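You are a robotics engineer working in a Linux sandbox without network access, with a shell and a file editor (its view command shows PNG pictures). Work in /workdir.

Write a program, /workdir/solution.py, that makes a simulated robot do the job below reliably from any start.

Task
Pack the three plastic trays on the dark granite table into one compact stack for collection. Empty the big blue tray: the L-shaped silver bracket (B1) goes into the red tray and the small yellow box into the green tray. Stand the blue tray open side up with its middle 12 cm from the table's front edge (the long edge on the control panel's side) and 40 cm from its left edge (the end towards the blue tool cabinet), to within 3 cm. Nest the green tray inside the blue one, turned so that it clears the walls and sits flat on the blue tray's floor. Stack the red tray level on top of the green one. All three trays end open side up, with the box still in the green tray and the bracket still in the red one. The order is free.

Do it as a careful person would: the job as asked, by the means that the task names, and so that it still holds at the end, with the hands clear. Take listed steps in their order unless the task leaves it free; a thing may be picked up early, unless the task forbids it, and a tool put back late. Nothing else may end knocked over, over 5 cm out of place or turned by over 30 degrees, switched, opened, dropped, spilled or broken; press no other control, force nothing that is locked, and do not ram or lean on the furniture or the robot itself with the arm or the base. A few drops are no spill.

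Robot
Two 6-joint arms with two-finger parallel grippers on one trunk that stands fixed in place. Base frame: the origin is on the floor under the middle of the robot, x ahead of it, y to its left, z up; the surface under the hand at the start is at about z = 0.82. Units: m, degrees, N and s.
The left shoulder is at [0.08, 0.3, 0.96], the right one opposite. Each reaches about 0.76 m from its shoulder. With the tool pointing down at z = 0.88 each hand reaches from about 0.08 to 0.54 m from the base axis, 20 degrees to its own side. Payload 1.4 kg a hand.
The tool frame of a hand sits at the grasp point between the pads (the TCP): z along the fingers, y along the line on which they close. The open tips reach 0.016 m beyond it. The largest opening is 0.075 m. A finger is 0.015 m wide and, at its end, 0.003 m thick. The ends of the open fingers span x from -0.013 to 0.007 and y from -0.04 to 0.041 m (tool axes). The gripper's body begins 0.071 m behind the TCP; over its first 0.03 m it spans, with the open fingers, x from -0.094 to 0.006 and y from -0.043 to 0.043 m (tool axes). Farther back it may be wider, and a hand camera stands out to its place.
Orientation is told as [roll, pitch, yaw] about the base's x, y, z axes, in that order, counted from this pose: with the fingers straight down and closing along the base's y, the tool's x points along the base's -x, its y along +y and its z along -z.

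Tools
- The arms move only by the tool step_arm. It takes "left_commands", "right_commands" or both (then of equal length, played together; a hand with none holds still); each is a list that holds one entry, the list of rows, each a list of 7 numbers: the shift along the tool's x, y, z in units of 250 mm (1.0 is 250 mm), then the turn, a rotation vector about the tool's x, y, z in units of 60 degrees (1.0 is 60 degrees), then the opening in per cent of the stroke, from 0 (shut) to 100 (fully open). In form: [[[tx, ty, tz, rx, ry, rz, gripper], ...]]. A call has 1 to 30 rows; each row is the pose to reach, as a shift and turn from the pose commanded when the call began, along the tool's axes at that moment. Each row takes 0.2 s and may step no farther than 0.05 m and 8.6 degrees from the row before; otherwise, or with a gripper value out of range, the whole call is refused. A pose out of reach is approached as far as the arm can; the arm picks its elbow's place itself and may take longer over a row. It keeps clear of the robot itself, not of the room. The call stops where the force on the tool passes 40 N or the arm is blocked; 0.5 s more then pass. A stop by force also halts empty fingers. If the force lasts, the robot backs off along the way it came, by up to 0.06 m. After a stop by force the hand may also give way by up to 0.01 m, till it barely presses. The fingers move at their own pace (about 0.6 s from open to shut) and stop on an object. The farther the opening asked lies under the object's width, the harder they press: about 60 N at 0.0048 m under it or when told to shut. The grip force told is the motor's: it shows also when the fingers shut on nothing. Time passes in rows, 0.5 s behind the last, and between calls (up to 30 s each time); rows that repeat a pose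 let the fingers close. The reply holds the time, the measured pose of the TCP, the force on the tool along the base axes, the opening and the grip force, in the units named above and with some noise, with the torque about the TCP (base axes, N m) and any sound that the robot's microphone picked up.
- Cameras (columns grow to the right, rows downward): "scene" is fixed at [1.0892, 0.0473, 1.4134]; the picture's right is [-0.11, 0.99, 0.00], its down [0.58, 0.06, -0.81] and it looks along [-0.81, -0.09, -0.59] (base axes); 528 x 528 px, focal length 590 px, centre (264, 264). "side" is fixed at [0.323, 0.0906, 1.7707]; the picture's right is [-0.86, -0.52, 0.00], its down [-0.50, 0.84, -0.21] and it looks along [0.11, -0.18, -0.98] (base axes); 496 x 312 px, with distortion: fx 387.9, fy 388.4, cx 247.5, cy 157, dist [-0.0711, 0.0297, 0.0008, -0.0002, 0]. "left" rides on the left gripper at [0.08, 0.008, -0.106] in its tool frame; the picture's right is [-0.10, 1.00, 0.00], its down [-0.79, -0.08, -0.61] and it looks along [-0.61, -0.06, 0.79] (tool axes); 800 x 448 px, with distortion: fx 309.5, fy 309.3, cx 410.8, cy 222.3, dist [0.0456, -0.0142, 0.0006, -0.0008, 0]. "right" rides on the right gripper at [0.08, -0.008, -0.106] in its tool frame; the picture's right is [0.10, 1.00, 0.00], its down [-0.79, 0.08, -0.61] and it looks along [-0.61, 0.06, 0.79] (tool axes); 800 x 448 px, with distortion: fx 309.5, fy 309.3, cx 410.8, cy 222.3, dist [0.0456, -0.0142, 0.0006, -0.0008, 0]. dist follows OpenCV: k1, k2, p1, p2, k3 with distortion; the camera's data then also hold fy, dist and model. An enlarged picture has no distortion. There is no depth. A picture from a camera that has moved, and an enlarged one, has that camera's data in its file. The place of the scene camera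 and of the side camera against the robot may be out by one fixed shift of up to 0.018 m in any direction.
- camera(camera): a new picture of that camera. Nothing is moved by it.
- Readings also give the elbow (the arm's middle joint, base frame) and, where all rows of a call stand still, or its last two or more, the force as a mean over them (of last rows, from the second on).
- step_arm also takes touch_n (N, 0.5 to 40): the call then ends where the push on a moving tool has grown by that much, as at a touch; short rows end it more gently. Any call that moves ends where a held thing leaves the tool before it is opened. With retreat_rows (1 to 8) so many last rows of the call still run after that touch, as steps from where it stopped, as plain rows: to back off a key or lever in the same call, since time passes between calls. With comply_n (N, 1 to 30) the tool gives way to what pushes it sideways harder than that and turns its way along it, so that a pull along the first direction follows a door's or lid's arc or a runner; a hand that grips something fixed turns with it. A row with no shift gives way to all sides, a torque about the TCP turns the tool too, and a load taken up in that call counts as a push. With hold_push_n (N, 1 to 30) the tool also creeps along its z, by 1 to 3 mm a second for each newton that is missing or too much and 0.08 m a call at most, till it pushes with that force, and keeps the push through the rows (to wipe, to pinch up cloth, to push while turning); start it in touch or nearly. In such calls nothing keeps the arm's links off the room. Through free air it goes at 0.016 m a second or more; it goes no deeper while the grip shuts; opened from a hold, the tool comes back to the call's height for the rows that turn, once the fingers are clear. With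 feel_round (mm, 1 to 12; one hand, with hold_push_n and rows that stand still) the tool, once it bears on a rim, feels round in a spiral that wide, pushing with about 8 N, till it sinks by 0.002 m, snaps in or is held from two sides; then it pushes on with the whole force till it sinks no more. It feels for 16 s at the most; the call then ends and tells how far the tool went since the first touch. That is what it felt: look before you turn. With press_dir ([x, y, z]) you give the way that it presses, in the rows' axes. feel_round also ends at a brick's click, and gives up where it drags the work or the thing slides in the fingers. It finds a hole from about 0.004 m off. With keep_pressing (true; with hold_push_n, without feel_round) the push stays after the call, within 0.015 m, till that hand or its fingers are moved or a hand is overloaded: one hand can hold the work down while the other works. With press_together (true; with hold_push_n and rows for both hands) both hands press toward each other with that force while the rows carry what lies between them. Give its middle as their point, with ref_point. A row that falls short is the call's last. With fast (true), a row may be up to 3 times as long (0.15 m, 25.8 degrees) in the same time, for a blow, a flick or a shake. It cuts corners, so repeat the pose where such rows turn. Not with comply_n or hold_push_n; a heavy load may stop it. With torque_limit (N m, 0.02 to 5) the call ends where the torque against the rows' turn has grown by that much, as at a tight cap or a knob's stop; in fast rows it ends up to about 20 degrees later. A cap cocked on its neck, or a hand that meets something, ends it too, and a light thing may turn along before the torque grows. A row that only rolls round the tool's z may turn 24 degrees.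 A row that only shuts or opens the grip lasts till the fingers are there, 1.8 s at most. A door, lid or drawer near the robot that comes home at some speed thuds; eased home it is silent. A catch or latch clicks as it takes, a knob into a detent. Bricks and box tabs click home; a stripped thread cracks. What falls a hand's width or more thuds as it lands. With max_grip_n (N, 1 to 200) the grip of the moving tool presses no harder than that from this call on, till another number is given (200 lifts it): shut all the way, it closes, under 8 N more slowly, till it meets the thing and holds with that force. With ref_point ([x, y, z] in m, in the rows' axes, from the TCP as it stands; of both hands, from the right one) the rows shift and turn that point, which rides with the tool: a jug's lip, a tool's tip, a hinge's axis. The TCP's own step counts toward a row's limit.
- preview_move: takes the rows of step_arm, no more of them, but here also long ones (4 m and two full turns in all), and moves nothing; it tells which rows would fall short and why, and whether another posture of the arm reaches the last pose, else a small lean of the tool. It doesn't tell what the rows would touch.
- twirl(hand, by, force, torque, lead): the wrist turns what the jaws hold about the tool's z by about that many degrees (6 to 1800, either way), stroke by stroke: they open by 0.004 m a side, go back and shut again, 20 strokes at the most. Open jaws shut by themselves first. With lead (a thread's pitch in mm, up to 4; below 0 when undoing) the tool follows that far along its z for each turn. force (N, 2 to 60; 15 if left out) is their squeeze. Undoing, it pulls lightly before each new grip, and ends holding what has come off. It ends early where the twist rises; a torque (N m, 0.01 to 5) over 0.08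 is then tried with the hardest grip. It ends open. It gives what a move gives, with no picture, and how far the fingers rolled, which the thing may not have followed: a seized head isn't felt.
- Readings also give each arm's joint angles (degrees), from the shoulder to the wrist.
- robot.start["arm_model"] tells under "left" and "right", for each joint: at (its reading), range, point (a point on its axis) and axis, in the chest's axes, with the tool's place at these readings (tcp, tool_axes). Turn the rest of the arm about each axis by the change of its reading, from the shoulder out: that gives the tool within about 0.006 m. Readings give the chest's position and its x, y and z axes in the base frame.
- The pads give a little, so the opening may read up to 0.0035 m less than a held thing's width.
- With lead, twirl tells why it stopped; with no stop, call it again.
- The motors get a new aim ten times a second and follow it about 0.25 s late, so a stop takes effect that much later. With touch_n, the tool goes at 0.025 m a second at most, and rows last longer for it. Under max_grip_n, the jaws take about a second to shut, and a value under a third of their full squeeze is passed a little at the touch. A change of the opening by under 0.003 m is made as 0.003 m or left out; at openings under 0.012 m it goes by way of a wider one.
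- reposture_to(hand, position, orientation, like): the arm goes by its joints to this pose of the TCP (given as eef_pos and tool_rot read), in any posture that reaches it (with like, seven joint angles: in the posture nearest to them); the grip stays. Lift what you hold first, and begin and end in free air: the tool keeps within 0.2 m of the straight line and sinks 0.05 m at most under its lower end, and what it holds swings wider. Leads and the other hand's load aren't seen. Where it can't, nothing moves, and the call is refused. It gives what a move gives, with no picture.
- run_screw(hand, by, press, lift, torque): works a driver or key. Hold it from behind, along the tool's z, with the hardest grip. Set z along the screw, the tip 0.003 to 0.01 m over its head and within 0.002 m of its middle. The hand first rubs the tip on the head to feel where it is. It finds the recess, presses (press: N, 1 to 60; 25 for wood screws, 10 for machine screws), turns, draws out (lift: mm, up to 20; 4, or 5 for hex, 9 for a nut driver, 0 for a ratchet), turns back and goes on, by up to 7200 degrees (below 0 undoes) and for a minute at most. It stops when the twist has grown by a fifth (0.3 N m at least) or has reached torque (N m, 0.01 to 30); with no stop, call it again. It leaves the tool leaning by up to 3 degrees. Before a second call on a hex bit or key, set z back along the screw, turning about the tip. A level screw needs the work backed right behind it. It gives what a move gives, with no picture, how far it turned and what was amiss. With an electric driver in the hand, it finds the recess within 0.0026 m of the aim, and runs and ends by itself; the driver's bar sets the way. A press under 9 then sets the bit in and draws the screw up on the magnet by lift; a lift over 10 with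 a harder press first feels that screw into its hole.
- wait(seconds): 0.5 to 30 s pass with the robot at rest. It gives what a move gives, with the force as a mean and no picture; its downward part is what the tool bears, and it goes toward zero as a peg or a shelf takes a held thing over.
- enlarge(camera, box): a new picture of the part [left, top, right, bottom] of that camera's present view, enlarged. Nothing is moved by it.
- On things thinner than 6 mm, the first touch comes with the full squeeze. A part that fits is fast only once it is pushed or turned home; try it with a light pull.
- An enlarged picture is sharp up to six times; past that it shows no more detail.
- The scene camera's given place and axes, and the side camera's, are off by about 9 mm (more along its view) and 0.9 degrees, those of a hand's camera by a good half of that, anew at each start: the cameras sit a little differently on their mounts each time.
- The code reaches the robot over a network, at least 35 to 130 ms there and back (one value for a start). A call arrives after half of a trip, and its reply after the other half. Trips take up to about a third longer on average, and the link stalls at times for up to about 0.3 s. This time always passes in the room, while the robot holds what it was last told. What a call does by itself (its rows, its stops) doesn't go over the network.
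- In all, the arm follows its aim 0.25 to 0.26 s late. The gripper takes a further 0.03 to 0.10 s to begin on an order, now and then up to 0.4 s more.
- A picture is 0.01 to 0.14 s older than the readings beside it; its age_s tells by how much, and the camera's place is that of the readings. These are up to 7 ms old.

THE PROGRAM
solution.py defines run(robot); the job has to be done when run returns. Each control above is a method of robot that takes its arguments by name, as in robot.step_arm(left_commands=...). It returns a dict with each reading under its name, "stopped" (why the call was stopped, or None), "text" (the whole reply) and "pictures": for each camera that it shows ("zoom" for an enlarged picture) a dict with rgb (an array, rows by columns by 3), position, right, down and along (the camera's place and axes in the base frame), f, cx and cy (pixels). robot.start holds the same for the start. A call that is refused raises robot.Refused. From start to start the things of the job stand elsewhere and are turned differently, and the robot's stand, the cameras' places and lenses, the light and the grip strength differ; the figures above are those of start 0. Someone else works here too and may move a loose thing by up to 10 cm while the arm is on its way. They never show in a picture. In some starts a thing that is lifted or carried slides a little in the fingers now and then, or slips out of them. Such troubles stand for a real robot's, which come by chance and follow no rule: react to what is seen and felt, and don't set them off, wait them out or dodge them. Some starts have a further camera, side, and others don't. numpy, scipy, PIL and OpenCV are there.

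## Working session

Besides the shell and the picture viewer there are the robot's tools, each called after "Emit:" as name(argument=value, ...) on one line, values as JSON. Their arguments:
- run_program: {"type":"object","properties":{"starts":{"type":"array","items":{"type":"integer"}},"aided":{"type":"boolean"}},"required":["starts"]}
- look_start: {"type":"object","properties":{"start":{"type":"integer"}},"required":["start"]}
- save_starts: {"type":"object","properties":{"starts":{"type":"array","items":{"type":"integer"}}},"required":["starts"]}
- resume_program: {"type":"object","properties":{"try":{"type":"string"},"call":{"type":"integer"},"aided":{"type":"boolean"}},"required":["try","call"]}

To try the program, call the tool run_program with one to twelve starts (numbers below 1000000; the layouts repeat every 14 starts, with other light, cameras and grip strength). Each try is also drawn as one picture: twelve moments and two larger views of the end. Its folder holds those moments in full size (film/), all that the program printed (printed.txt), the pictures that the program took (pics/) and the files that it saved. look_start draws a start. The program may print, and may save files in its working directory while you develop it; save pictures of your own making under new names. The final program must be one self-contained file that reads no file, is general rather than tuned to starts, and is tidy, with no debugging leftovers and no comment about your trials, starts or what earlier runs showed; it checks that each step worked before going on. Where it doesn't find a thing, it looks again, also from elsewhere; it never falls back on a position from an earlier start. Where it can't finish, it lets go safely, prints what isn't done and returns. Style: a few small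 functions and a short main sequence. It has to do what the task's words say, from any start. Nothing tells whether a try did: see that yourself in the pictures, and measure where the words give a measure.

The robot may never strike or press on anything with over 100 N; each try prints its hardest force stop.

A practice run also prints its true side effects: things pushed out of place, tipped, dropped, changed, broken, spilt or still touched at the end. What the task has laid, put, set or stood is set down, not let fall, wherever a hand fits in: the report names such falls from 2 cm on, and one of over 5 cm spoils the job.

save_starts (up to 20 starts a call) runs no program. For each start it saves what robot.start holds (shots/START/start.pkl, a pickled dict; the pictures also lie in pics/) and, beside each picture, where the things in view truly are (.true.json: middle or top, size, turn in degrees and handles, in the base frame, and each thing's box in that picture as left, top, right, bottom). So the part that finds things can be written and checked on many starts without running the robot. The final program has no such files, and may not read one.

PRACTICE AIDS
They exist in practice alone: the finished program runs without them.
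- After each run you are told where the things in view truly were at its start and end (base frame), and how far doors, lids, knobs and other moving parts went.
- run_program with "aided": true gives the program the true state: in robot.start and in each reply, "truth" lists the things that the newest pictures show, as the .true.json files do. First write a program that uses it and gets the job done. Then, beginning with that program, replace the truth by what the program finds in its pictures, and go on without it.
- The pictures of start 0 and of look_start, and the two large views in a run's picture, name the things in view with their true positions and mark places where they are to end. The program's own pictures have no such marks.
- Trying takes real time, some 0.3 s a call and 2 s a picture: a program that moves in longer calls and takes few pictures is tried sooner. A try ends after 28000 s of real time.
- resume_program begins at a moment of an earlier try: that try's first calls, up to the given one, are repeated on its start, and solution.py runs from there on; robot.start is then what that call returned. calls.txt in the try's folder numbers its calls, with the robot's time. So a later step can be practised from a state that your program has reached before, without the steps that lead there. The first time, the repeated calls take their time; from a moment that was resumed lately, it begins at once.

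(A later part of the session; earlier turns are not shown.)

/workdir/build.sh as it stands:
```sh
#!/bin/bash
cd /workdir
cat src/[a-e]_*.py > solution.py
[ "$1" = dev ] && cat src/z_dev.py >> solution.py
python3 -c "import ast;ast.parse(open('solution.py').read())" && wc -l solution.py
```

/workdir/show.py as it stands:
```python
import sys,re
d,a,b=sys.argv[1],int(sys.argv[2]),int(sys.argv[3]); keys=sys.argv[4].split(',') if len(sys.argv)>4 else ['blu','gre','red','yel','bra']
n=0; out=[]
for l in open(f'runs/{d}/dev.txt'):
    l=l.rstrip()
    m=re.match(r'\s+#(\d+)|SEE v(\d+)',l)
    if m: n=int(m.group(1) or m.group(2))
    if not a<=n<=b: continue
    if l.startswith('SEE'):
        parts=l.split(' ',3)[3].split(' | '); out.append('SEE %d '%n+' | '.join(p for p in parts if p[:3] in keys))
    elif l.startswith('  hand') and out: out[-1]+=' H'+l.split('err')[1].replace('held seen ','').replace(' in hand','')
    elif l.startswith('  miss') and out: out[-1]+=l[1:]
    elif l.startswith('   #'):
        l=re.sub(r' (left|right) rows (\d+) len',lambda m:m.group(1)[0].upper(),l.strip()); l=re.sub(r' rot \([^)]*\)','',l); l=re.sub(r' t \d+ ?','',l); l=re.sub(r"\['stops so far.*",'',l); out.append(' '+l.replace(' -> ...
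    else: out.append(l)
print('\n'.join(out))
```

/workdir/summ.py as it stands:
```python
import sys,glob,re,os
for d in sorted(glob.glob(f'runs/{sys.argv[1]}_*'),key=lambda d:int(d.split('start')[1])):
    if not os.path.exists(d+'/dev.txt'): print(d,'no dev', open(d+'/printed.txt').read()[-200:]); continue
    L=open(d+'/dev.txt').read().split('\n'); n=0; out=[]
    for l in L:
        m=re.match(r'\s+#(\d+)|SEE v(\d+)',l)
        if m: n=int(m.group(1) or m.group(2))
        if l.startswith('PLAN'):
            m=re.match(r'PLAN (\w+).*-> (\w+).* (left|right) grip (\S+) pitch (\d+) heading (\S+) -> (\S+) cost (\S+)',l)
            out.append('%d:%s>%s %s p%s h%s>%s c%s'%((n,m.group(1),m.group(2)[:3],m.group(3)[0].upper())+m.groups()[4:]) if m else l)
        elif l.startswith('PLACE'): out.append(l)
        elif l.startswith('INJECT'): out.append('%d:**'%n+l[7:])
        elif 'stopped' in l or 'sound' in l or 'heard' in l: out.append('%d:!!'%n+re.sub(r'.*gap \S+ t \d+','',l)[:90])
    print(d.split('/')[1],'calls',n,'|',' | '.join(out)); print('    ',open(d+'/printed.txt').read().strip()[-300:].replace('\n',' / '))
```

```bash
cd /workdir && cp cand_037.py solution.py; grep -E "^GRIP|Error|Trace" runs/042_start12088/dev.txt
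```

```text
GRIP red tray 0 gap 2.2 tilt 0 dyaw 0.0 slide (-2,-1,1) at grip [0. 0. 1. 0.] after lift [0. 0. 0. 0.]
GRIP red tray 1 gap 2.2 tilt 0 dyaw 0.0 slide (-1,-1,-1) at grip [0. 0. 0. 0.] after lift [0. 0. 0. 0.]
GRIP red tray 2 gap 2.2 tilt 0 dyaw 0.0 slide (-1,-1,-0) at grip [0. 0. 0. 0.] after lift [1. 1. 0. 0.]
GRIP red tray 3 gap 2.2 tilt 0 dyaw 0.0 slide (-2,-1,-1) at grip [1. 1. 0. 0.] after lift [0. 0. 0. 0.]
GRIP red tray 4 gap 2.2 tilt 0 dyaw 0.0 slide (-1,-1,-1) at grip [-0.  1.  0.  0.] after lift [-0.  1.  0.  0.]
GRIP red tray 5 gap 2.2 tilt 0 dyaw 0.0 slide (-1,-0,0) at grip [0. 0. 0. 0.] after lift [-1.  1.  0.  0.]
GRIP red tray 6 gap 2.2 tilt 0 dyaw 1.0 slide (-1,1,0) at grip [ 0. -0.  0.  1.] after lift [0. 0. 0. 0.]
GRIP red tray 7 gap 2.2 tilt 0 dyaw 0.0 slide (-0,-1,0) at grip [-1. -2.  0.  0.] after lift [-1. -1.  0.  0.]
GRIP red tray 8 gap 2.2 tilt 0 dyaw 0.0 slide (-1,1,0) at grip [-1.  1.  0.  0.] after lift [-1.  1.  0.  0.]
GRIP green tray 0 gap 2.2 tilt 0 dyaw 1.0 slide (1,1,1) at grip [-0. -1.  0.  1.] after lift [-0. -1. -1.  0.]
GRIP green tray 1 gap 2.2 tilt 0 dyaw 0.0 slide (-0,1,-0) at grip [ 0.  0. -1.  0.] after lift [ 0.  0. -1.  0.]
GRIP green tray 2 gap 2.2 tilt 0 dyaw -1.0 slide (1,1,-0) at grip [-0. -1.  0.  0.] after lift [-0. -1.  0.  1.]
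GRIP green tray 3 gap 2.2 tilt 0 dyaw 0.0 slide (0,1,-1) at grip [ 1. -0. -1. -1.] after lift [ 1. -0.  0.  0.]
GRIP green tray 4 gap 2.2 tilt 0 dyaw 0.0 slide (0,2,-2) at grip [-1.  0.  0.  0.] after lift [ -7. -34.  21.  42.]
GRIP green tray 5 gap 2.2 tilt 1 dyaw 0.0 slide (1,2,-2) at grip [ -1.   0.  -1. -27.] after lift [-0. -1. -1. -9.]
GRIP green tray 6 gap 2.2 tilt 1 dyaw 0.0 slide (-1,1,-1) at grip [  0.   1.   0. 163.] after lift [ 1.  1.  0. 83.]
GRIP green tray 7 gap 2.2 tilt 0 dyaw -1.0 slide (1,2,-1) at grip [  0.   1.   0. 204.] after lift [  1.  -0.   0. -53.]
GRIP green tray 8 gap 2.2 tilt 1 dyaw 0.0 slide (1,1,0) at grip [ 0.  0.  0. 58.] after lift [ 0.  0. -1. 82.]
```

```bash
cd /workdir && tail -3 runs/042_start12088/calls.txt; ./build.sh dev
```

```text
380 496.3 s step_arm
381 496.4 s camera
382 500.0 s step_arm
1521 solution.py
```

Emit:
resume_program(try="042_start12088", call=302, aided=true)

```text
start 12088: the program ran to its end; ended at 533 s after 71 calls; force stops 0; side effects: none; picture: runs/043_start12088/film.png
truly, at the start (base frame, m): angle bracket middle [0.632, -0.025, 0.831], turned -90.0 degrees; reject tray middle [0.499, 0.166, 0.837], turned 124.0 degrees; stylus box middle [0.629, -0.115, 0.832], turned 0.0 degrees; pass tray middle [0.518, -0.331, 0.837], turned 20.0 degrees; incoming tray middle [0.599, -0.053, 0.834], turned -90.0 degrees; granite table middle [0.95, -0.48, 0.755], turned -90.0 degrees; speed dial middle [0.64, -0.278, 0.852], turned to 75.0 degrees (shut 0.0, open 150.0); program dial middle [0.64, -0.344, 0.852], turned to 0.0 degrees (shut 0.0, open 150.0); minus y key middle [0.646, -0.428, 0.847], slid to -0.0 (shut 0.0, open 0.003); minus x key middle [0.676, -0.398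, 0.847], slid to -0.0 (shut 0.0, open 0.003); dome light switch middle [0.706, -0.305, 0.846], turned to -11.0 degrees (shut -11.0, open 11.0); ring light switch middle [0.706, -0.27, 0.846], turned to 11.0 degrees (shut -11.0, open 11.0); back light switch middle [0.706, -0.34, 0.846], turned to -11.0 degrees (shut -11.0, open 11.0); plus x key middle [0.676, -0.458, 0.847], slid to -0.0 (shut 0.0, open 0.003); down key middle [0.654, -0.504, 0.847], slid to -0.0 (shut 0.0, open 0.003); plus y key middle [0.706, -0.428, 0.847], slid to -0.0 (shut 0.0, open 0.003)
truly, at the end (base frame, m): angle bracket middle [0.456, -0.087, 0.87], turned -143.0 degrees; reject tray middle [0.459, -0.049, 0.876], turned 1.0 degrees; stylus box middle [0.458, -0.081, 0.839], turned -161.0 degrees; pass tray middle [0.459, -0.047, 0.841], turned 90.0 degrees; incoming tray middle [0.459, -0.048, 0.834], turned -90.0 degrees; granite table middle [0.95, -0.48, 0.755], turned -90.0 degrees; program dial middle [0.64, -0.344, 0.852], turned to 0.0 degrees (shut 0.0, open 150.0); minus y key middle [0.646, -0.428, 0.847], slid to -0.0 (shut 0.0, open 0.003); speed dial middle [0.64, -0.278, 0.852], turned to 75.0 degrees (shut 0.0, open 150.0); minus x key middle [0.676, -0.398, 0.847], slid to -0.0 (shut 0.0, open 0.003); down key middle [0.654, -0.504, 0.847], slid to -0.0 (shut 0.0, open 0.003); plus x key middle [0.676, -0.458, 0.847], slid to -0.0 (shut 0.0, open 0.003); park key middle [0.654, -0.55, 0.847], slid to -0.0 (shut 0.0, open 0.003); back light switch middle [0.706, -0.34, 0.846], turned to -11.0 degrees (shut -11.0, open 11.0); plus y key middle [0.706, -0.428, 0.847], slid to -0.0 (shut 0.0, open 0.003); dome light switch middle [0.706, -0.305, 0.846], turned to -11.0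 degrees (shut -11.0, open 11.0)
truly, parts that move: speed dial turns from 0 (shut) to 150 (open) degrees: 75 at the start, 75 to 75 on the way, 75 at the end; program dial turns from 0 (shut) to 150 (open) degrees: 0 at the start, 0 to 0 on the way, 0 at the end; minus y key slides from 0 (shut) to 3 (open) mm: -0 at the start, -0 to -0 on the way, -0 at the end; minus x key slides from 0 (shut) to 3 (open) mm: -0 at the start, -0 to -0 on the way, -0 at the end; dome light switch turns from -11 (shut) to 11 (open) degrees: -11 at the start, -11 to -11 on the way, -11 at the end; ring light switch turns from -11 (shut) to 11 (open) degrees: 11 at the start, 11 to 11 on the way, 11 at the end; back light switch turns from -11 (shut) to 11 (open) degrees: -11 at the start, -11 to -11 on the way, -11 at the end; plus x key slides from 0 (shut) to 3 (open) mm: -0 at the start, -0 to -0 on the way, -0 at the end
The trays are stacked, with the box in the green one and the bracket in the red one.
```

```bash
cd /workdir && cp cand_037.py solution.py; python3 summ.py 043; python3 show.py 043_start12088 1 200 yel | grep -E "^SEE|^PLAN" | cut -c1-70 | awk 'NR%2==0 || /PLAN/' | head -40
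```

```text
043_start12088 calls 69 | PLACE (465,-46,820) 90.2 (5,4) | 13:green>blu R p15 h-72>0 c13.7 | 42:red>gre L p15 h39>-90 c12.8
     The trays are stacked, with the box in the green one and the bracket in the red one.
SEE 6 yel NONE
SEE 8 yel NONE
SEE 12 yel* (499,-335,4) -55 t0 e(4,0,0)-1 T90
PLAN green tray -> blue tray right grip (-61,-25,32) pitch 15 heading 
SEE 17 yel* (500,-334,4) -53 t0 e(5,1,0)1 T90 H (3,3,-1) (-1,-0,4)
SEE 23 yel (500,-336,50) -54 t1 e(6,-0,0)-0 T90 H (2,3,-0) (-2,0,3) Tr
SEE 28 yel (466,-81,48) 18 t1 e(4,2,-1)0 T89 H (4,2,-1) (-2,-2,3) True
SEE 34 yel (462,-79,9) 19 t1 e(4,2,1)-0 T90 H (2,2,1) (-2,-2,3) True (
SEE 41 yel* (460,-81,8) 20 t0 e(2,0,0)1 T90
PLAN red tray -> green tray left grip (61,-21,32) pitch 15 heading 39 
SEE 46 yel (461,-78,8) 20 t0 e(3,3,0)1 T90 H (3,3,-3) (3,1,-1)
SEE 50 yel (461,-79,8) 20 t0 e(3,2,0)1 T90 H (4,5,-4) (3,1,-1)
SEE 55 yel* (461,-80,8) 19 t0 e(3,1,0)0 T90 H (5,5,-4) (3,0,-0) True (
SEE 61 yel (461,-81,8) 20 t0 e(3,0,0)1 T90 H (4,5,-7) (3,-1,-2) True (
SEE 68 yel (462,-82,8) 19 t0 e(4,-1,0)0 T90
```

```bash
cd /workdir && ./build.sh dev
```

```text
1521 solution.py
```

Emit:
resume_program(try="042_start12088", call=382, aided=true)

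```text
start 12088: the program ran to its end; ended at 556 s after 34 calls; force stops 0; side effects: none; picture: runs/044_start12088/film.png
truly, at the start (base frame, m): angle bracket middle [0.632, -0.025, 0.831], turned -90.0 degrees; reject tray middle [0.499, 0.166, 0.837], turned 124.0 degrees; stylus box middle [0.629, -0.115, 0.832], turned 0.0 degrees; pass tray middle [0.518, -0.331, 0.837], turned 20.0 degrees; incoming tray middle [0.599, -0.053, 0.834], turned -90.0 degrees; granite table middle [0.95, -0.48, 0.755], turned -90.0 degrees; speed dial middle [0.64, -0.278, 0.852], turned to 75.0 degrees (shut 0.0, open 150.0); program dial middle [0.64, -0.344, 0.852], turned to 0.0 degrees (shut 0.0, open 150.0); minus y key middle [0.646, -0.428, 0.847], slid to -0.0 (shut 0.0, open 0.003); minus x key middle [0.676, -0.398, 0.847], slid to -0.0 (shut 0.0, open 0.003); dome light switch middle [0.706, -0.305, 0.846], turned to -11.0 degrees (shut -11.0, open 11.0); ring light switch middle [0.706, -0.27, 0.846], turned to 11.0 degrees (shut -11.0, open 11.0); back light switch middle [0.706, -0.34, 0.846], turned to -11.0 degrees (shut -11.0, open 11.0); plus x key middle [0.676, -0.458, 0.847], slid to -0.0 (shut 0.0, open 0.003); down key middle [0.654, -0.504, 0.847], slid to -0.0 (shut 0.0, open 0.003); plus y key middle [0.706, -0.428, 0.847], slid to -0.0 (shut 0.0, open 0.003)
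truly, at the end (base frame, m): angle bracket middle [0.504, 0.157, 0.831], turned -16.0 degrees; reject tray middle [0.472, 0.136, 0.837], turned 128.0 degrees; stylus box middle [0.395, -0.237, 0.828], turned -130.0 degrees; pass tray middle [0.525, -0.317, 0.837], turned 14.0 degrees; incoming tray middle [0.459, -0.048, 0.834], turned -90.0 degrees; granite table middle [0.95, -0.48, 0.755], turned -90.0 degrees; program dial middle [0.64, -0.344, 0.852], turned to 0.0 degrees (shut 0.0, open 150.0); minus y key middle [0.646, -0.428, 0.847], slid to -0.0 (shut 0.0, open 0.003); speed dial middle [0.64, -0.278, 0.852], turned to 75.0 degrees (shut 0.0, open 150.0); minus x key middle [0.676, -0.398, 0.847], slid to -0.0 (shut 0.0, open 0.003); down key middle [0.654, -0.504, 0.847], slid to -0.0 (shut 0.0, open 0.003); plus x key middle [0.676, -0.458, 0.847], slid to -0.0 (shut 0.0, open 0.003); park key middle [0.654, -0.55, 0.847], slid to -0.0 (shut 0.0, open 0.003); back light switch middle [0.706, -0.34, 0.846], turned to -11.0 degrees (shut -11.0, open 11.0); plus y key middle [0.706, -0.428, 0.847], slid to -0.0 (shut 0.0, open 0.003); dome light switch middle [0.706, -0.305, 0.846], turned to -11.0 degrees (shut -11.0, open 11.0)
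truly, parts that move: speed dial turns from 0 (shut) to 150 (open) degrees: 75 at the start, 75 to 75 on the way, 75 at the end; program dial turns from 0 (shut) to 150 (open) degrees: 0 at the start, 0 to 0 on the way, 0 at the end; minus y key slides from 0 (shut) to 3 (open) mm: -0 at the start, -0 to -0 on the way, -0 at the end; minus x key slides from 0 (shut) to 3 (open) mm: -0 at the start, -0 to -0 on the way, -0 at the end; dome light switch turns from -11 (shut) to 11 (open) degrees: -11 at the start, -11 to -11 on the way, -11 at the end; ring light switch turns from -11 (shut) to 11 (open) degrees: 11 at the start, 11 to 11 on the way, 11 at the end; back light switch turns from -11 (shut) to 11 (open) degrees: -11 at the start, -11 to -11 on the way, -11 at the end; plus x key slides from 0 (shut) to 3 (open) mm: -0 at the start, -0 to -0 on the way, -0 at the end
Stopped: the yellow box was not found. Not in place: blue tray, green tray, red tray, yellow box, bracket.
```

```bash
cd /workdir && cp cand_037.py solution.py; python3 summ.py 044; python3 show.py 044_start12088 1 200 yel | grep -E "^SEE|^PLAN" | cut -c1-62 | awk 'NR%2==0 || /PLAN/' | head -40
```

```text
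044_start12088 calls 31 | 
     Stopped: the yellow box was not found. Not in place: blue tray, green tray, red tray, yellow box, bracket.
SEE 5 yel NONE
SEE 7 yel NONE
SEE 11 yel NONE H (2,2,-5) (1,1,-1)
SEE 15 yel NONE
SEE 15 yel NONE
SEE 17 yel NONE H (5,5,-5) (2,1,-1)
SEE 21 yel NONE H (5,5,-4) (3,-0,-1)
SEE 23 yel NONE
SEE 23 yel NONE
SEE 27 yel NONE H (3,-0,-1) (-2,-1,3)
SEE 31 yel NONE
SEE 31 yel NONE
```

```bash
cd /workdir && ls && cmp solution.py cand_037.py && echo same && wc -l src/*.py solution.py && cat build.sh
```

```text
bench.py
build.sh
cand_028.py
cand_037.py
col.py
e1.py
e2.py
e3.py
ed.py
err.pkl
fing.pkl
fing.py
fing2.py
fing3.py
good_022.py
hull.pkl
hullset.py
jolt.py
kin.py
m.png
m_a.png
m_hand.png
m_scene.png
mc.py
mc1.txt
mc2.txt
mont.py
p1.py
p2.py
p3.py
p4.py
pics
pm.py
replay.py
runs
set20.py
shots
show.py
solution.py
src
src_bak1
src_bak2
src_bak3
src_bak4
src_bak5
src_bak6
src_bak7
start0
summ.py
t1.py
t10.py
t11.py
t12.py
t13.py
t14.py
t15.py
t16.py
t17.py
t18.py
t19.py
t2.py
t20.py
t21.py
t22.py
t23.py
t24.py
t25.py
t26.py
t27.py
t28.py
t29.py
t3.py
t30.py
t31.py
t32.py
t33.py
t34.py
t35.py
t36.py
t37.py
t38.py
t39.py
t4.py
t40.py
t41.py
t42.py
t5.py
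t6.py
t7.py
t8.py
t9.py
trouble.py
truth.py
x_back.py
x_cycle.py
x_draw.py
x_drop.py
x_end.py
x_grip.py
x_lift.py
same
   122 src/a_geometry.py
   423 src/b_vision.py
   181 src/c_hand.py
   305 src/d_world.py
   376 src/e_job.py
   114 src/z_dev.py
  1389 solution.py
  2910 total
#!/bin/bash
cd /workdir
cat src/[a-e]_*.py > solution.py
[ "$1" = dev ] && cat src/z_dev.py >> solution.py
python3 -c "import ast;ast.parse(open('solution.py').read())" && wc -l solution.py
```

```bash
cd /workdir && cat src/d_world.py src/e_job.py
```

```text
# ---------------------------------------------------------------- what is where

WORKPLACE = level_pose([0.5, 0, TABLE_Z])


class World:
    """The five things, the blue tray's place and the cameras that keep track of them."""

    def __init__(self, robot):
        self.robot = robot
        self.hands = Hand(robot, "left"), Hand(robot, "right")
        self.blue = make_tray("blue", 0.19, 0.135, 0.028)
        self.green = make_tray("green", 0.125, 0.11, 0.035)
        self.red = make_tray("red", 0.125, 0.11, 0.035)
        self.box, self.bracket = make_box(), make_bracket()
        self.things = self.blue, self.green, self.red, self.box, self.bracket
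        self.loads = (self.bracket, self.red), (self.box, self.green)
        self.place = None
        self.scene_pose = camera_pose(robot.start["pictures"]["scene"])

    @property
    def known(self):
        return [thing for thing in self.things if thing.pose is not None]

    @property
    def trays(self):
        return [thing for thing in self.known if thing.is_tray]

    @property
    def missing(self):
        return [thing for thing in self.things if thing.lost]

    def shift(self, thing, pose):
        """Moves a thing and what rides on it."""
        for rider in self.known:
            if rider.rides_on(thing):
                rider.pose = pose @ np.linalg.inv(thing.pose) @ rider.pose
        thing.pose = pose

    def support(self, thing, pose):
        """The tray that would bear the thing at this pose (None for the table), and the height it gives."""
        options = [(None, TABLE_Z)]
        for tray in self.trays:
            over = np.all(np.abs(local(tray.pose, pose[:3, 3])[:2]) < tray.size[:2] / 2)
            z = tray.pose[2, 3] + (FLOOR if thing.size[0] < tray.size[0] else tray.size[2])
            if over and tray is not thing and not tray.rides_on(thing) and z < pose[2, 3] + 0.015:
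                options.append((tray, z))
        return max(options, key=lambda option: option[1])

    def seat(self, thing):
        """Notes what a thing rests on, and levels its pose if it lies flat there."""
        thing.base, z = self.support(thing, thing.pose)
        if thing.is_tray:
            thing.flat = tilt_of(thing.pose) < 4 * DEG and abs(thing.pose[2, 3] - z) < 0.007
        else:
            thing.flat = not any(straddles(thing, tray) and tray.pose[2, 3] - 0.015 < z < tray.top
                                 for tray in self.trays)
        if thing.flat:
            self.shift(thing, level_pose([*thing.pose[:2, 3], z], yaw_of(thing.pose)))

    def buried(self, thing):
        """Whether the thing is in a tray and under another, so that too little of it shows to search for it."""
        return thing.base is not None and any(tray.base in (thing, thing.base) and tray is not thing
                                              for tray in self.trays)

    def nearer_hand(self, pose):
        return self.hands[int(pose[1, 3] < 0)]

    def in_sight(self, view, thing):
        return thing.pose is None or len(outline(view, thing, self.trays)[0]) > 40

    @property
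    def loose(self):
        """The things that no hand carries."""
        held = [hand.held for hand in self.hands if hand.held]
        return [thing for thing in self.things if not any(thing is load or thing.rides_on(load) for load in held)]

    def search(self, view, thing, radius):
        """The thing's pose where the picture shows it within radius of where it was, or None."""
        near = thing.pose
        if near is None:
            near = WORKPLACE if thing.is_tray else raised(self.blue.pose, FLOOR)
            radius = 0.55 if thing.is_tray else radius
        if thing is self.bracket:
            return find_bracket(view, thing, self.trays, near, radius)
        kept = follow(view, thing, self.trays, near, doubt(2, 0.5, 0.3, 2), CLOSE_FIT)
        if kept.score and (kept.share > 0.8 or not radius or not thing.lost):
            return kept.pose
        if not radius:
            moved = follow(view, thing, self.trays, near, doubt(8, 0.5, 0.3, 8))
            return moved.pose if moved.score and off_by(moved.pose, near) < 0.02 else None
        level = level_pose([*near[:2, 3], self.support(thing, near)[1]], yaw_of(near))
        lying = find_outline(view, thing, self.trays, level, radius, doubt(30, 1, 0.5, 30))
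        matches = [kept._replace(score=1.3 * kept.score), lying._replace(score=1.15 * lying.score)]
        if thing.is_tray and lying.share < 0.85:
            matches.append(find_outline(view, thing, self.trays, near, radius, doubt(30, 10, 10, 30)))
        best = max(matches, key=lambda match: match.score)
        return best.pose if best.score > 3 or (best.score and best is matches[0]) else None

    def locate(self, view, thing, radius):
        """Brings the thing's pose up to date from the picture. Says whether it was found."""
        for _ in range(2):
            pose = self.search(view, thing, radius)
            if pose is None and thing is self.box:
                thing.turn_over()
                pose = self.search(view, thing, radius)
                if pose is None:
                    thing.turn_over()
            if pose is None:
                return False
            self.shift(thing, pose)
            self.seat(thing)
            thing.lost = False
            if abs(thing.pose[2, 3] - pose[2, 3]) < 0.002:
                break
        return True

    def scan(self, view, things=None):
        """Searches a picture for the things, by default all that are loose. Returns those found."""
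        return [thing for thing in (self.loose if things is None else things)
                if (thing.is_tray or self.blue.pose is not None) and not self.buried(thing)
                and self.in_sight(view, thing) and self.locate(view, thing, 0.16)]

    def stands(self, view, tray):
        """Whether the picture shows the tray about where it is thought to be."""
        match = follow(view, tray, self.trays, tray.pose, doubt(8, 4, 2, 3) if tray.flat else doubt(8, 8, 8, 8))
        return match.score > 0 and off_by(match.pose, tray.pose) < (0.016 if tray in self.loose else 0.035)

    def find_hand(self, hand, view):
        """The hand's rough pose, by the standing tray that its picture shows best."""
        trays, masked = [tray for tray in self.trays if tray in self.loose], copy.copy(view)
        masked.open = view.open.copy()
        if hand.held:
            masked.cover(transform(hand.pose @ hand.in_hand, hand.held.skin))
        matches = [follow(masked, tray, trays, hand.pose, doubt(5, 5, 2.5, 2.5), body=masked)
                   for tray in trays if tray.flat and self.in_sight(masked, tray)]
        matches = [match for match in matches if np.linalg.norm(difference(match.pose, hand.reading)[:3]) < 0.03]
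        return max(matches + [Match(4, 0, hand.pose)], key=lambda match: match.score).pose

    def look(self, hand, around=None):
        """Refines the hand's pose and those of the things by its picture. Returns the things seen.

        With a pose around, the scene camera's picture of that part counts too.
        """
        view, held = hand.view(), hand.held
        expected = nudged(hand.reading, 0.7 * hand.error + 0.3 * hand.usual_error)
        view.pose = self.find_hand(hand, view)
        if held:
            self.shift(held, view.pose @ hand.in_hand)
            if held.is_tray:
                self.shift(held, follow(view, held, self.trays, held.pose, doubt(5, 5, 5, 3)).pose)
        views = [view] if around is None else [view, self.scene_view(around)]
        before = {tray: tray.pose for tray in self.trays
                  if any(self.in_sight(each, tray) and self.stands(each, tray) for each in views)}
        priors = {tray: (tray.pose, doubt(1, 0.3, 0.1, 0.5) if tray.flat else doubt(5, 5, 4, 4)) for tray in before}
        priors[view] = expected, doubt(4, 4, 2, 2)
        fit(list(itertools.product(views, before)), priors, self.trays, WIDE_FIT[2:])
        hand.error = difference(view.pose, hand.reading)
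        fitted = {tray: tray.pose for tray in self.trays if tray in before}
        for tray in fitted:
            tray.pose = before[tray]
        for tray, pose in fitted.items():
            self.shift(tray, pose)
            if tray in self.loose:
                self.seat(tray)
        if held in fitted:
            hand.in_hand = np.linalg.inv(hand.pose) @ held.pose
        elif held:
            self.shift(held, hand.pose @ hand.in_hand)
        items = [thing for thing in self.loose if not thing.is_tray and thing.pose is not None]
        return list(fitted) + [item for item in items if self.in_sight(view, item) and self.locate(view, item, 0)]

    def scene_view(self, around=None):
        """The scene camera's picture, enlarged round a pose if one is given and in the picture."""
        box = np.zeros((2, 2), int)
        if around is not None:
            whole = View(self.robot.start["pictures"]["scene"], self.scene_pose)
            corners = whole.pixels(around[:3, 3] + at_height(grid(0.16, 0.16), 0)).reshape(-1, 2)
            box = np.clip([corners.min(0), corners.max(0)], 0, whole.open.shape[::-1]).astype(int)
        if np.diff(box, axis=0).min() > 30:
            picture = self.robot.enlarge(camera="scene", box=box.ravel().tolist())["pictures"]["zoom"]
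        else:
            picture = self.robot.camera(camera="scene")["pictures"]["scene"]
        view = View(picture, self.scene_pose)
        for hand in self.hands:
            hand.cover(view, BODY)
        return view


def rise_clear(world, hand):
    """Draws the hand straight up till it is over everything."""
    clear = max([thing.top for thing in world.known] + [TABLE_Z + 0.035]) + 0.04
    for _ in range(3):
        if hand.pose[2, 3] < clear - 0.012:
            hand.move(with_height(hand.pose, clear), 0.01)
    if hand.pose[2, 3] < clear - 0.035:
        raise Unfinished(f"the {hand.side} hand cannot rise")


def park(world, hand):
    rise_clear(world, hand)
    hand.opening = STROKE
    if np.linalg.norm(difference(hand.home, hand.pose)[:3]) > 0.03:
        hand.settle(hand.home, 0.03, 0.02)


def first_view(world, hand):
    """Parks the hand, and learns from its fingers in two pictures where its camera really sits."""
    first = hand.view(world.robot.start["pictures"][hand.side])
    park(world, hand)
    view = hand.view()
    hand.mount = view.mount = true_mount([first, view], hand.gap)
    return view


def line_up(world, scene, views):
    """Finds the trays, and fits the poses of the scene camera and of the hands to them."""
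    for view, tray in itertools.product([scene] + views, world.things[:3]):
        if tray.pose is None:
            match = find_outline(view, tray, world.trays, WORKPLACE, 0.55, doubt(30, 25, 3, 30))
            tray.pose = match.pose if match.score > 4 else None
    priors = {tray: (level_pose([*tray.pose[:2, 3], TABLE_Z], yaw_of(tray.pose)), doubt(50, 0.5, 0.2, 5))
              for tray in world.trays}
    priors.update({view: (view.pose, doubt(3, 3, 4, 4)) for view in views})
    priors[scene] = scene.pose, doubt(15, 20, 1.5, 1.5)
    fit([(scene, tray) for tray in world.trays], priors, world.trays, WIDE_FIT)
    fit(list(itertools.product([scene] + views, world.trays)), priors, world.trays, (60, 60) + WIDE_FIT + CLOSE_FIT)
    for hand, view in zip(world.hands, views):
        hand.error = hand.usual_error = difference(view.pose, hand.reading)
    world.scene_pose = scene.pose


def agreed_edge(world, views, start, span, turns):
    """The table's edge that lies beyond the trays along the x axis of start, where two views agree on it; or None."""
    start = start @ pose_at([max(local(start, tray.pose[:3, 3])[0] for tray in world.trays), 0, 0])
    edges = [table_edge(view, world.trays, start, span, np.arange(-turns, turns + 0.1, 0.25) * DEG) for view in views]
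    edges = [edge for edge in edges if edge is not None]
    group = max(([other for other in edges if apart(other, edge) < 0.012] for edge in edges), key=len, default=[])
    if len(group) > 1:
        return nudged(group[0], np.mean([difference(edge, group[0]) for edge in group], 0)) @ pose_at([BEVEL, 0, 0])


def find_place(world, views):
    """The blue tray's place, from the table's front edge and its left edge. The left hand looks till both are sure."""
    hand, middle = world.hands[0], level_pose([*world.blue.pose[:2, 3], TABLE_Z], np.pi)
    for x, y, yaw in ((0.38, 0.27, -10), (0.42, 0.20, 15), (0.34, 0.22, -50), (0.44, 0.30, -25)):
        hand.move(tool_pose([x, y, 1.02], yaw * DEG, 10 * DEG))
        if world.look(hand):
            views.append(hand.last_view)
        front = agreed_edge(world, views, middle, (-0.4, 0.4), 8)
        if front is not None:
            facing = front @ level_pose([-FROM_FRONT, 0, 0], -np.pi / 2)
            left = agreed_edge(world, views, facing, (-0.3, 0.1), 2)
            if left is not None:
                park(world, hand)
                return facing @ pose_at([local(facing, left[:3, 3])[0] - FROM_LEFT, 0, 0])
    raise Unfinished("the table's edges were not found")


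def look_round(world, pose):
    """Pictures of the place at this pose, from three sides by the nearer hand and from the scene camera."""
    hand, views = world.nearer_hand(pose), []
    for yaw in hand.arm.bearing(pose)[0] + hand.sign * np.array([-45, 0, 45]) * DEG:
        if hand.move(backed(tool_pose([*pose[:2, 3], TABLE_Z + 0.14], yaw, 10 * DEG), 0.07)):
            world.look(hand)
            views.append(hand.last_view)
    park(world, hand)
    return views + [world.scene_view(pose)]


def note_contents(world, view):
    """Goes by what shows against a tray's colour, since a thing that lies askew in it has no outline to go by."""
    for item, tray in world.loads:
        if not tray.lost and not any(other.base is tray for other in world.known if other is not item):
            area = contents(view, tray, world.trays)
            if item.base is tray and area < LEAST_CONTENTS:
                item.lost = True
            elif item.lost and area > LEAST_CONTENTS:
                item.pose, item.base, item.flat, item.lost = raised(tray.pose, FLOOR), tray, True, False


def overview(world):
    """Brings all poses up to date, with the hands parked. What is missing is looked for again and from elsewhere."""
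    view = world.scene_view()
    world.scan(view)
    for thing in world.missing + [world.blue]:
        world.scan(world.scene_view(thing.pose))
    for tray in filter(world.buried, world.trays):
        world.seat(tray)
    note_contents(world, view)
    places = [thing.pose for thing in world.missing if thing.pose is not None]
    for pose in places + [pose_at([0, y, 0]) @ WORKPLACE for y in (0.25, 0.01, -0.25)]:
        for view in look_round(world, pose) if world.missing else []:
            world.scan(view, world.missing)
    if world.missing:
        raise Unfinished(f"the {world.missing[0].name} was not found")
< truncated lines 297-360 >
..., other, 0.004) for pose in poses)]
    return max(tops + [goal[2, 3]]) + thing.headroom


def all_ways(world, thing, base, spots):
    for hand, hold, flip, pitch, spot in itertools.product(
            world.hands, thing.holds, (0, np.pi), np.array([-5, 5, 15, 25, 35, 45]) * DEG, spots):
        x, y, yaw, width, cost = hold
        grip = grip_on(thing, x, y, yaw + flip, pitch)
        way = Way(0, thing, hand, grip, width, min(width + (0.024 if thing.is_tray else 0.013), STROKE), base, spot)
        start, end = thing.pose @ grip, goal_of(way) @ grip
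        beyond = max(start[0, 3] - thing.pose[0, 3] - 0.02, 0)
        cost += awkwardness(hand, start) + awkwardness(hand, end) + abs(pitch - 12 * DEG) / (12 * DEG) + 100 * beyond
        misses = sum(missed.hand is hand and apart(missed.grip, grip) < 0.02 for missed in thing.missed)
        yield way._replace(cost=cost + 3 * (misses // 2))


def best_way(world, thing, base, spots):
    """The easiest way that is in reach and leaves room for the fingers at both ends; None if there is none."""
    best, lifts = None, (thing.headroom + 0.037, 0)
    for way in sorted(all_ways(world, thing, base, spots), key=lambda way: way.cost):
        if best and way.cost >= best.cost:
            break
        start, end = thing.pose @ way.grip, goal_of(way) @ way.grip
        middle = between(start, end, 0.5, np.linalg.inv(way.grip)[:3, 3])
        if all(way.hand.reaches(raised(tool, lift), 0.008) for lift in lifts for tool in (start, end, middle)):
            wide, swept = (way.hand.parts(way.opening, least) for least in (way.opening, way.width))
            room = min(clearance(transform(start, wide), world.known),
                       *(clearance(transform(tool, swept), others(world, thing)) for tool in (start, end)))
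            cost = way.cost + (max(0.008 - room, 0) / 0.0025) ** 2
            if room > 0.001 and not (best and cost >= best.cost):
                best = way._replace(cost=cost)
    return best


# ---------------------------------------------------------------- taking, carrying and letting go

def grips(way):
    """Whether the shut fingers stand as far apart as the thing is thick."""
    return 0.4 * way.width < way.hand.gap < way.width + 0.007


def take(world, way):
    """Closes in on the thing, looking at each stage, and pinches it. Says whether it is held."""
    hand, thing, planned = way.hand, way.thing, way.thing.pose
    hand.opening = way.opening
    rim = max(other.top for other in world.known if overlap(thing, thing.pose, other, 0.03))
    hover = rim + 0.028 - (thing.pose @ way.grip)[2, 3]
    for back, lift, within in ((0.04, hover + 0.04, 0.03), (0, hover, 0.005), (0, 0, 0.004)):
        for _ in range(3):
            if not hand.move(backed(raised(thing.pose @ way.grip, lift), back), 0.02 if back else 0.01):
                return False
            seen = world.look(hand)
            may_be_hidden = any(tray.is_tray and (tray.rides_on(thing) or not thing.is_tray) for tray in seen)
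            if not (thing in seen or may_be_hidden) or off_by(thing.pose, planned) > 0.02:
                return False
            miss = local(backed(raised(thing.pose @ way.grip, lift), back), hand.pose[:3, 3])
            if np.all(np.abs(miss) < within * np.array([1.3, 0.8, 2 if lift else 1])):
                break
    if abs(miss[2]) > 0.012:
        return False
    hand.grip(0, 200 if thing.is_tray else 30)
    if grips(way):
        hand.held, hand.in_hand = thing, np.linalg.inv(hand.pose) @ thing.pose
    return hand.held is thing


def check(world, way):
    """Looks at how the thing sits in the fingers now, and at whether its base is still where it was."""
    hand, thing = way.hand, way.thing
    world.shift(thing, hand.pose @ hand.in_hand)
    if not grips(way):
        raise Slipped
    arrived = way.base is not None and apart(thing.pose, way.base.pose) < 0.05
    seen = world.look(hand, thing.pose if arrived and thing.is_tray else None)
    if arrived and way.base not in seen:
        world.scan(world.scene_view(), [way.base])


def lower(hand, tool, deepest=0.02):
    """Lets the hand down past this pose till it stalls, so that what it holds bears lightly on something."""
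    for depth in np.arange(0.007, deepest, 0.005):
        if not hand.move(raised(tool, -depth), 0.007) or hand.pose[2, 3] > tool[2, 3] - depth + 0.005:
            break


def carry(world, way):
    """Lifts the held thing just clear, brings it over its goal in stages and sets it down. Says whether it is there.

    The scene camera tells distance poorly. A tray that has touched down shows by how much, and the aim allows for it.
    """
    hand, thing = way.hand, way.thing
    stacking, bias = thing.is_tray and way.base is not None, np.eye(4)
    within = 0.004 if stacking else 0.008
    for _ in range(14):
        goal = bias @ goal_of(way)
        height, lowered = passing_height(world, thing, goal), False
        tool = with_height(goal, height) @ np.linalg.inv(hand.in_hand)
        if not hand.reaches(tool):
            return False
        if thing.pose[2, 3] < height - 0.007:
            hand.settle(raised(hand.pose, height - thing.pose[2, 3]), 0.005)
        elif off_by(thing.pose, goal) > within:
            hand.move(between(hand.pose, tool, 1 / (apart(thing.pose, goal) // 0.16 + 1), hand.in_hand[:3, 3]), 0.015)
        else:
            lower(hand, goal @ np.linalg.inv(hand.in_hand))
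            lowered = True
        check(world, way)
        high, sight = thing.pose[2, 3] - goal_of(way)[2, 3], thing.pose[:3, 3] - world.scene_pose[:3, 3]
        if lowered and high < 0.012:
            bias = pose_at(stacking * sight * high / sight[2])
            if off_by(thing.pose, bias @ goal_of(way)) < within + 0.003:
                return True
    return False


def set_down(world, hand):
    """Lowers the held thing on to whatever is under it."""
    pose = hand.pose @ hand.in_hand
    goal = level_pose([*pose[:2, 3], world.support(hand.held, pose)[1]], yaw_of(pose))
    lower(hand, goal @ np.linalg.inv(hand.in_hand))
    world.shift(hand.held, hand.pose @ hand.in_hand)


def let_go(world, way):
    """Opens the fingers, looks at how the thing lies and takes the hand away. Returns the things seen."""
    hand, thing = way.hand, way.thing
    if hand.held:
        world.seat(thing)
        hand.held, thing.flat = None, False
    if hand.opening < way.opening:
        hand.grip(way.opening)
    rise_clear(world, hand)
    hand.move(backed(raised(hand.pose, 0.03), 0.04))
    seen = world.look(hand, thing.pose)
    thing.lost = thing not in seen
    park(world, hand)
    return seen


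def bring(world, way):
    """Brings the held thing to its goal; it goes back where it was if it can't get there."""
    thing = way.thing
    origin = thing.pose if thing.base is None else np.linalg.inv(thing.base.pose) @ thing.pose
    way_back = way._replace(base=thing.base, spot=origin)
    thing.base, thing.flat = None, False
    try:
        if not carry(world, way) and not carry(world, way_back):
            set_down(world, way.hand)
    except Slipped:
        print(f"The {thing.name} slipped out of the fingers.")


def move_thing(world, way):
    """One attempt to move the thing. A jolt of its tray can stand the light box on end, so that is looked at too."""
    thing, box = way.thing, world.box
    taken = take(world, way)
    if taken:
        bring(world, way)
    else:
        thing.missed.append(way)
    seen = let_go(world, way)
    if not thing.is_tray and (thing.lost or not thing.flat):
        salvage(world, way)
    elif taken and box.rides_on(thing) and box not in seen:
        box_way = best_way(world, *into(box, box.base))
        if box_way:
            salvage(world, box_way)


# ---------------------------------------------------------------- an item that has fallen badly

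def lies_flat(world, views, item):
    """Whether three pictures agree on where the item lies."""
    return any(world.locate(view, item, 0.13) and sum(world.locate(each, item, 0) for each in views) > 2 and item.flat
               for view in views[1:3])


def come_down(world, hand, tools):
    """Brings the hand from above to the first of these poses that is well in reach. Says whether it got there."""
    tool = next((tool for tool in tools if all(hand.reaches(raised(tool, lift), 0.015) for lift in (0.05, 0))), None)
    return tool is not None and hand.move(raised(tool, 0.05)) and world.look(hand) and hand.settle(tool, 0.003, 0.008)


def pinch_top(world, hand, points):
    """Pinches the points where they are narrowest, as low as the trays allow. Says whether it holds."""
    swept = hand.parts(STROKE, 0.005)
    tools = [tool_pose([*points.mean(0)[:2], TABLE_Z + z], yaw * DEG, pitch * DEG)
             for z in (0.036, 0.048, 0.055, 0.062) for yaw in range(-120, 121, 10) for pitch in (10, 25, 40)]
    tools.sort(key=lambda tool: 2000 * local(tool, points)[:, 1].std() + awkwardness(hand, tool)
               + 10 * tool[2, 2] + 100 * tool[2, 3])
    if not come_down(world, hand, (tool for tool in tools if clearance(transform(tool, swept), world.trays) > 0.003)):
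        return False
    hand.grip(0, 30)
    return hand.gap > 0.008


def lay_in(way):
    """Lets the pinched item down in its tray, leaning so that it comes to lie flat."""
    hand, above = way.hand, raised(way.hand.pose, 0.065)
    end = with_height(goal_of(way) @ way.grip @ pose_at(0, turn([30 * DEG, 0, 0])), above[2, 3])
    if hand.settle(above, 0.005) and hand.settle(end, 0.005):
        way.thing.pose = goal_of(way)
    lower(hand, raised(hand.pose, -0.045), 0.055)
    hand.grip(min(hand.gap + 0.016, STROKE))


def draw_off(world, hand, points):
    """Lays the shut fingertips on the points and draws them away from the nearest walls."""
    walls = np.vstack([transform(tray.pose, tray.solid) for tray in world.trays])
    top = pose_at([*np.median(points, 0)[:2], points[:, 2].max() + 0.02])
    away = max(np.arange(0, 360, 20) * DEG, key=lambda yaw: cdist([shifted(top, yaw, 0.025)[:3, 3]], walls).min())
    tools = [shifted(tool_pose(top[:3, 3], hand.arm.bearing(top)[0], pitch * DEG), away, 0.005)
             for pitch in (10, 25, 40)]
    hand.opening = 0
    if come_down(world, hand, tools):
        lower(hand, hand.pose, top[2, 3] - TABLE_Z - 0.02)
        hand.move(raised(shifted(hand.pose, away, 0.03), -0.008), 0.005)
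    park(world, hand)


def salvage(world, way):
    """Deals with an item that stands on its edge, lies on a rim or leans against a wall."""
    hand, item = way.hand, way.thing
    for attempt in range(6):
        world.scan(world.scene_view(), world.trays)
        views = look_round(world, item.pose)
        points = upstanding(views, item)
        if points is None or lies_flat(world, views, item):
            return
        item.pose, item.lost = level_pose([*points.mean(0)[:2], TABLE_Z]), True
        over_rims = points[points[:, 2] > TABLE_Z + 0.037]
        if attempt % 2 or len(over_rims) < 60:
            draw_off(world, hand, points)
        elif pinch_top(world, hand, over_rims):
            lay_in(way)
        park(world, hand)


# ---------------------------------------------------------------- the job

def goals_of(step):
    return step.spots if step.base is None else [step.base.pose @ spot for spot in step.spots]


def is_done(step, within):
    thing = step.thing
    return thing.base is step.base and thing.flat and min(off_by(thing.pose, goal) for goal in goals_of(step)) < within


def steps_left(world):
    """The steps that are not done, a stray item's first. Red lies crosswise, so that it bridges green's rim."""
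    blue, green, red = world.things[:3]
    steps = [(Step(blue, None, [world.place @ spot for spot in turns(0, (0, 180))]), 0.017),
             (into(world.bracket, red), np.inf),
             (into(world.box, green), np.inf),
             (Step(green, blue, turns(FLOOR, (0, 180))), 0.02),
             (Step(red, green, turns(green.size[2], (90, 270))), 0.008)]
    return sorted((step for step, within in steps if not is_done(step, within)),
                  key=lambda step: step.thing.is_tray or (step.thing.flat and step.thing.base is not None))


def aside(world, thing):
    """The step that puts a small tray on a free part of the table near the stack, or another thing in the blue tray."""
    if not thing.is_tray:
        return into(thing, world.blue)
    spots = [world.place @ pose_at([side * distance, 0, 0]) @ spot
             for side in (1, -1) for distance in (0.19, 0.23, 0.27) for spot in turns(0, range(0, 360, 90))]
    return Step(thing, None, [spot for spot in spots if off_by(spot, thing.pose) > 0.025
                              and not any(overlap(thing, spot, other, 0.015) for other in others(world, thing))])


def plan(world, step):
    """The way to do the step, or else to clear its goal or to bring what it needs within one hand's reach."""
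    thing, base, goal = step.thing, step.base, goals_of(step)[0]
    small = world.green, world.red
    blockers = [tray for tray in others(world, thing) if tray in small and overlap(thing, goal, tray, 0.006)
                and not (base and (base is tray or base.rides_on(tray)))]
    blockers += [tray for tray in small if tray.base in small and tray.rides_on(thing)]
    nearer = [base] * (base in small and base.base is None) + [thing] * (thing is not world.blue)
    for option in [aside(world, tray) for tray in blockers] or [step] + [aside(world, each) for each in nearer]:
        way = best_way(world, *option)
        if way:
            return way
    raise Unfinished(f"no hand can bring the {thing.name} to its place")


def pack(world):
    for _ in range(ATTEMPTS):
        overview(world)
        steps = steps_left(world)
        if not steps:
            return
        thing = steps[0].thing
        if thing.is_tray or best_way(world, thing, None, [thing.pose]):
            move_thing(world, plan(world, steps[0]))
        else:
            draw_off(world, world.nearer_hand(thing.pose), transform(thing.pose, thing.solid))
    raise Unfinished("too many attempts")


def give_up(world, reason):
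    """Tells what isn't done, sets down what is held and takes the hands away."""
    undone = [step.thing for step in steps_left(world)] if world.place is not None else world.things
    print(f"Stopped: {reason}. Not in place: {', '.join(thing.name for thing in undone)}.")
    for hand in world.hands:
        with contextlib.suppress(Unfinished, world.robot.Refused):
            if hand.held:
                set_down(world, hand)
                hand.grip(min(hand.gap + 0.02, STROKE))
                hand.held = None
            park(world, hand)


def run(robot):
    world = World(robot)
    try:
        survey(world)
        pack(world)
        print("The trays are stacked, with the box in the green one and the bracket in the red one.")
    except (Unfinished, robot.Refused) as reason:
        give_up(world, reason)
```

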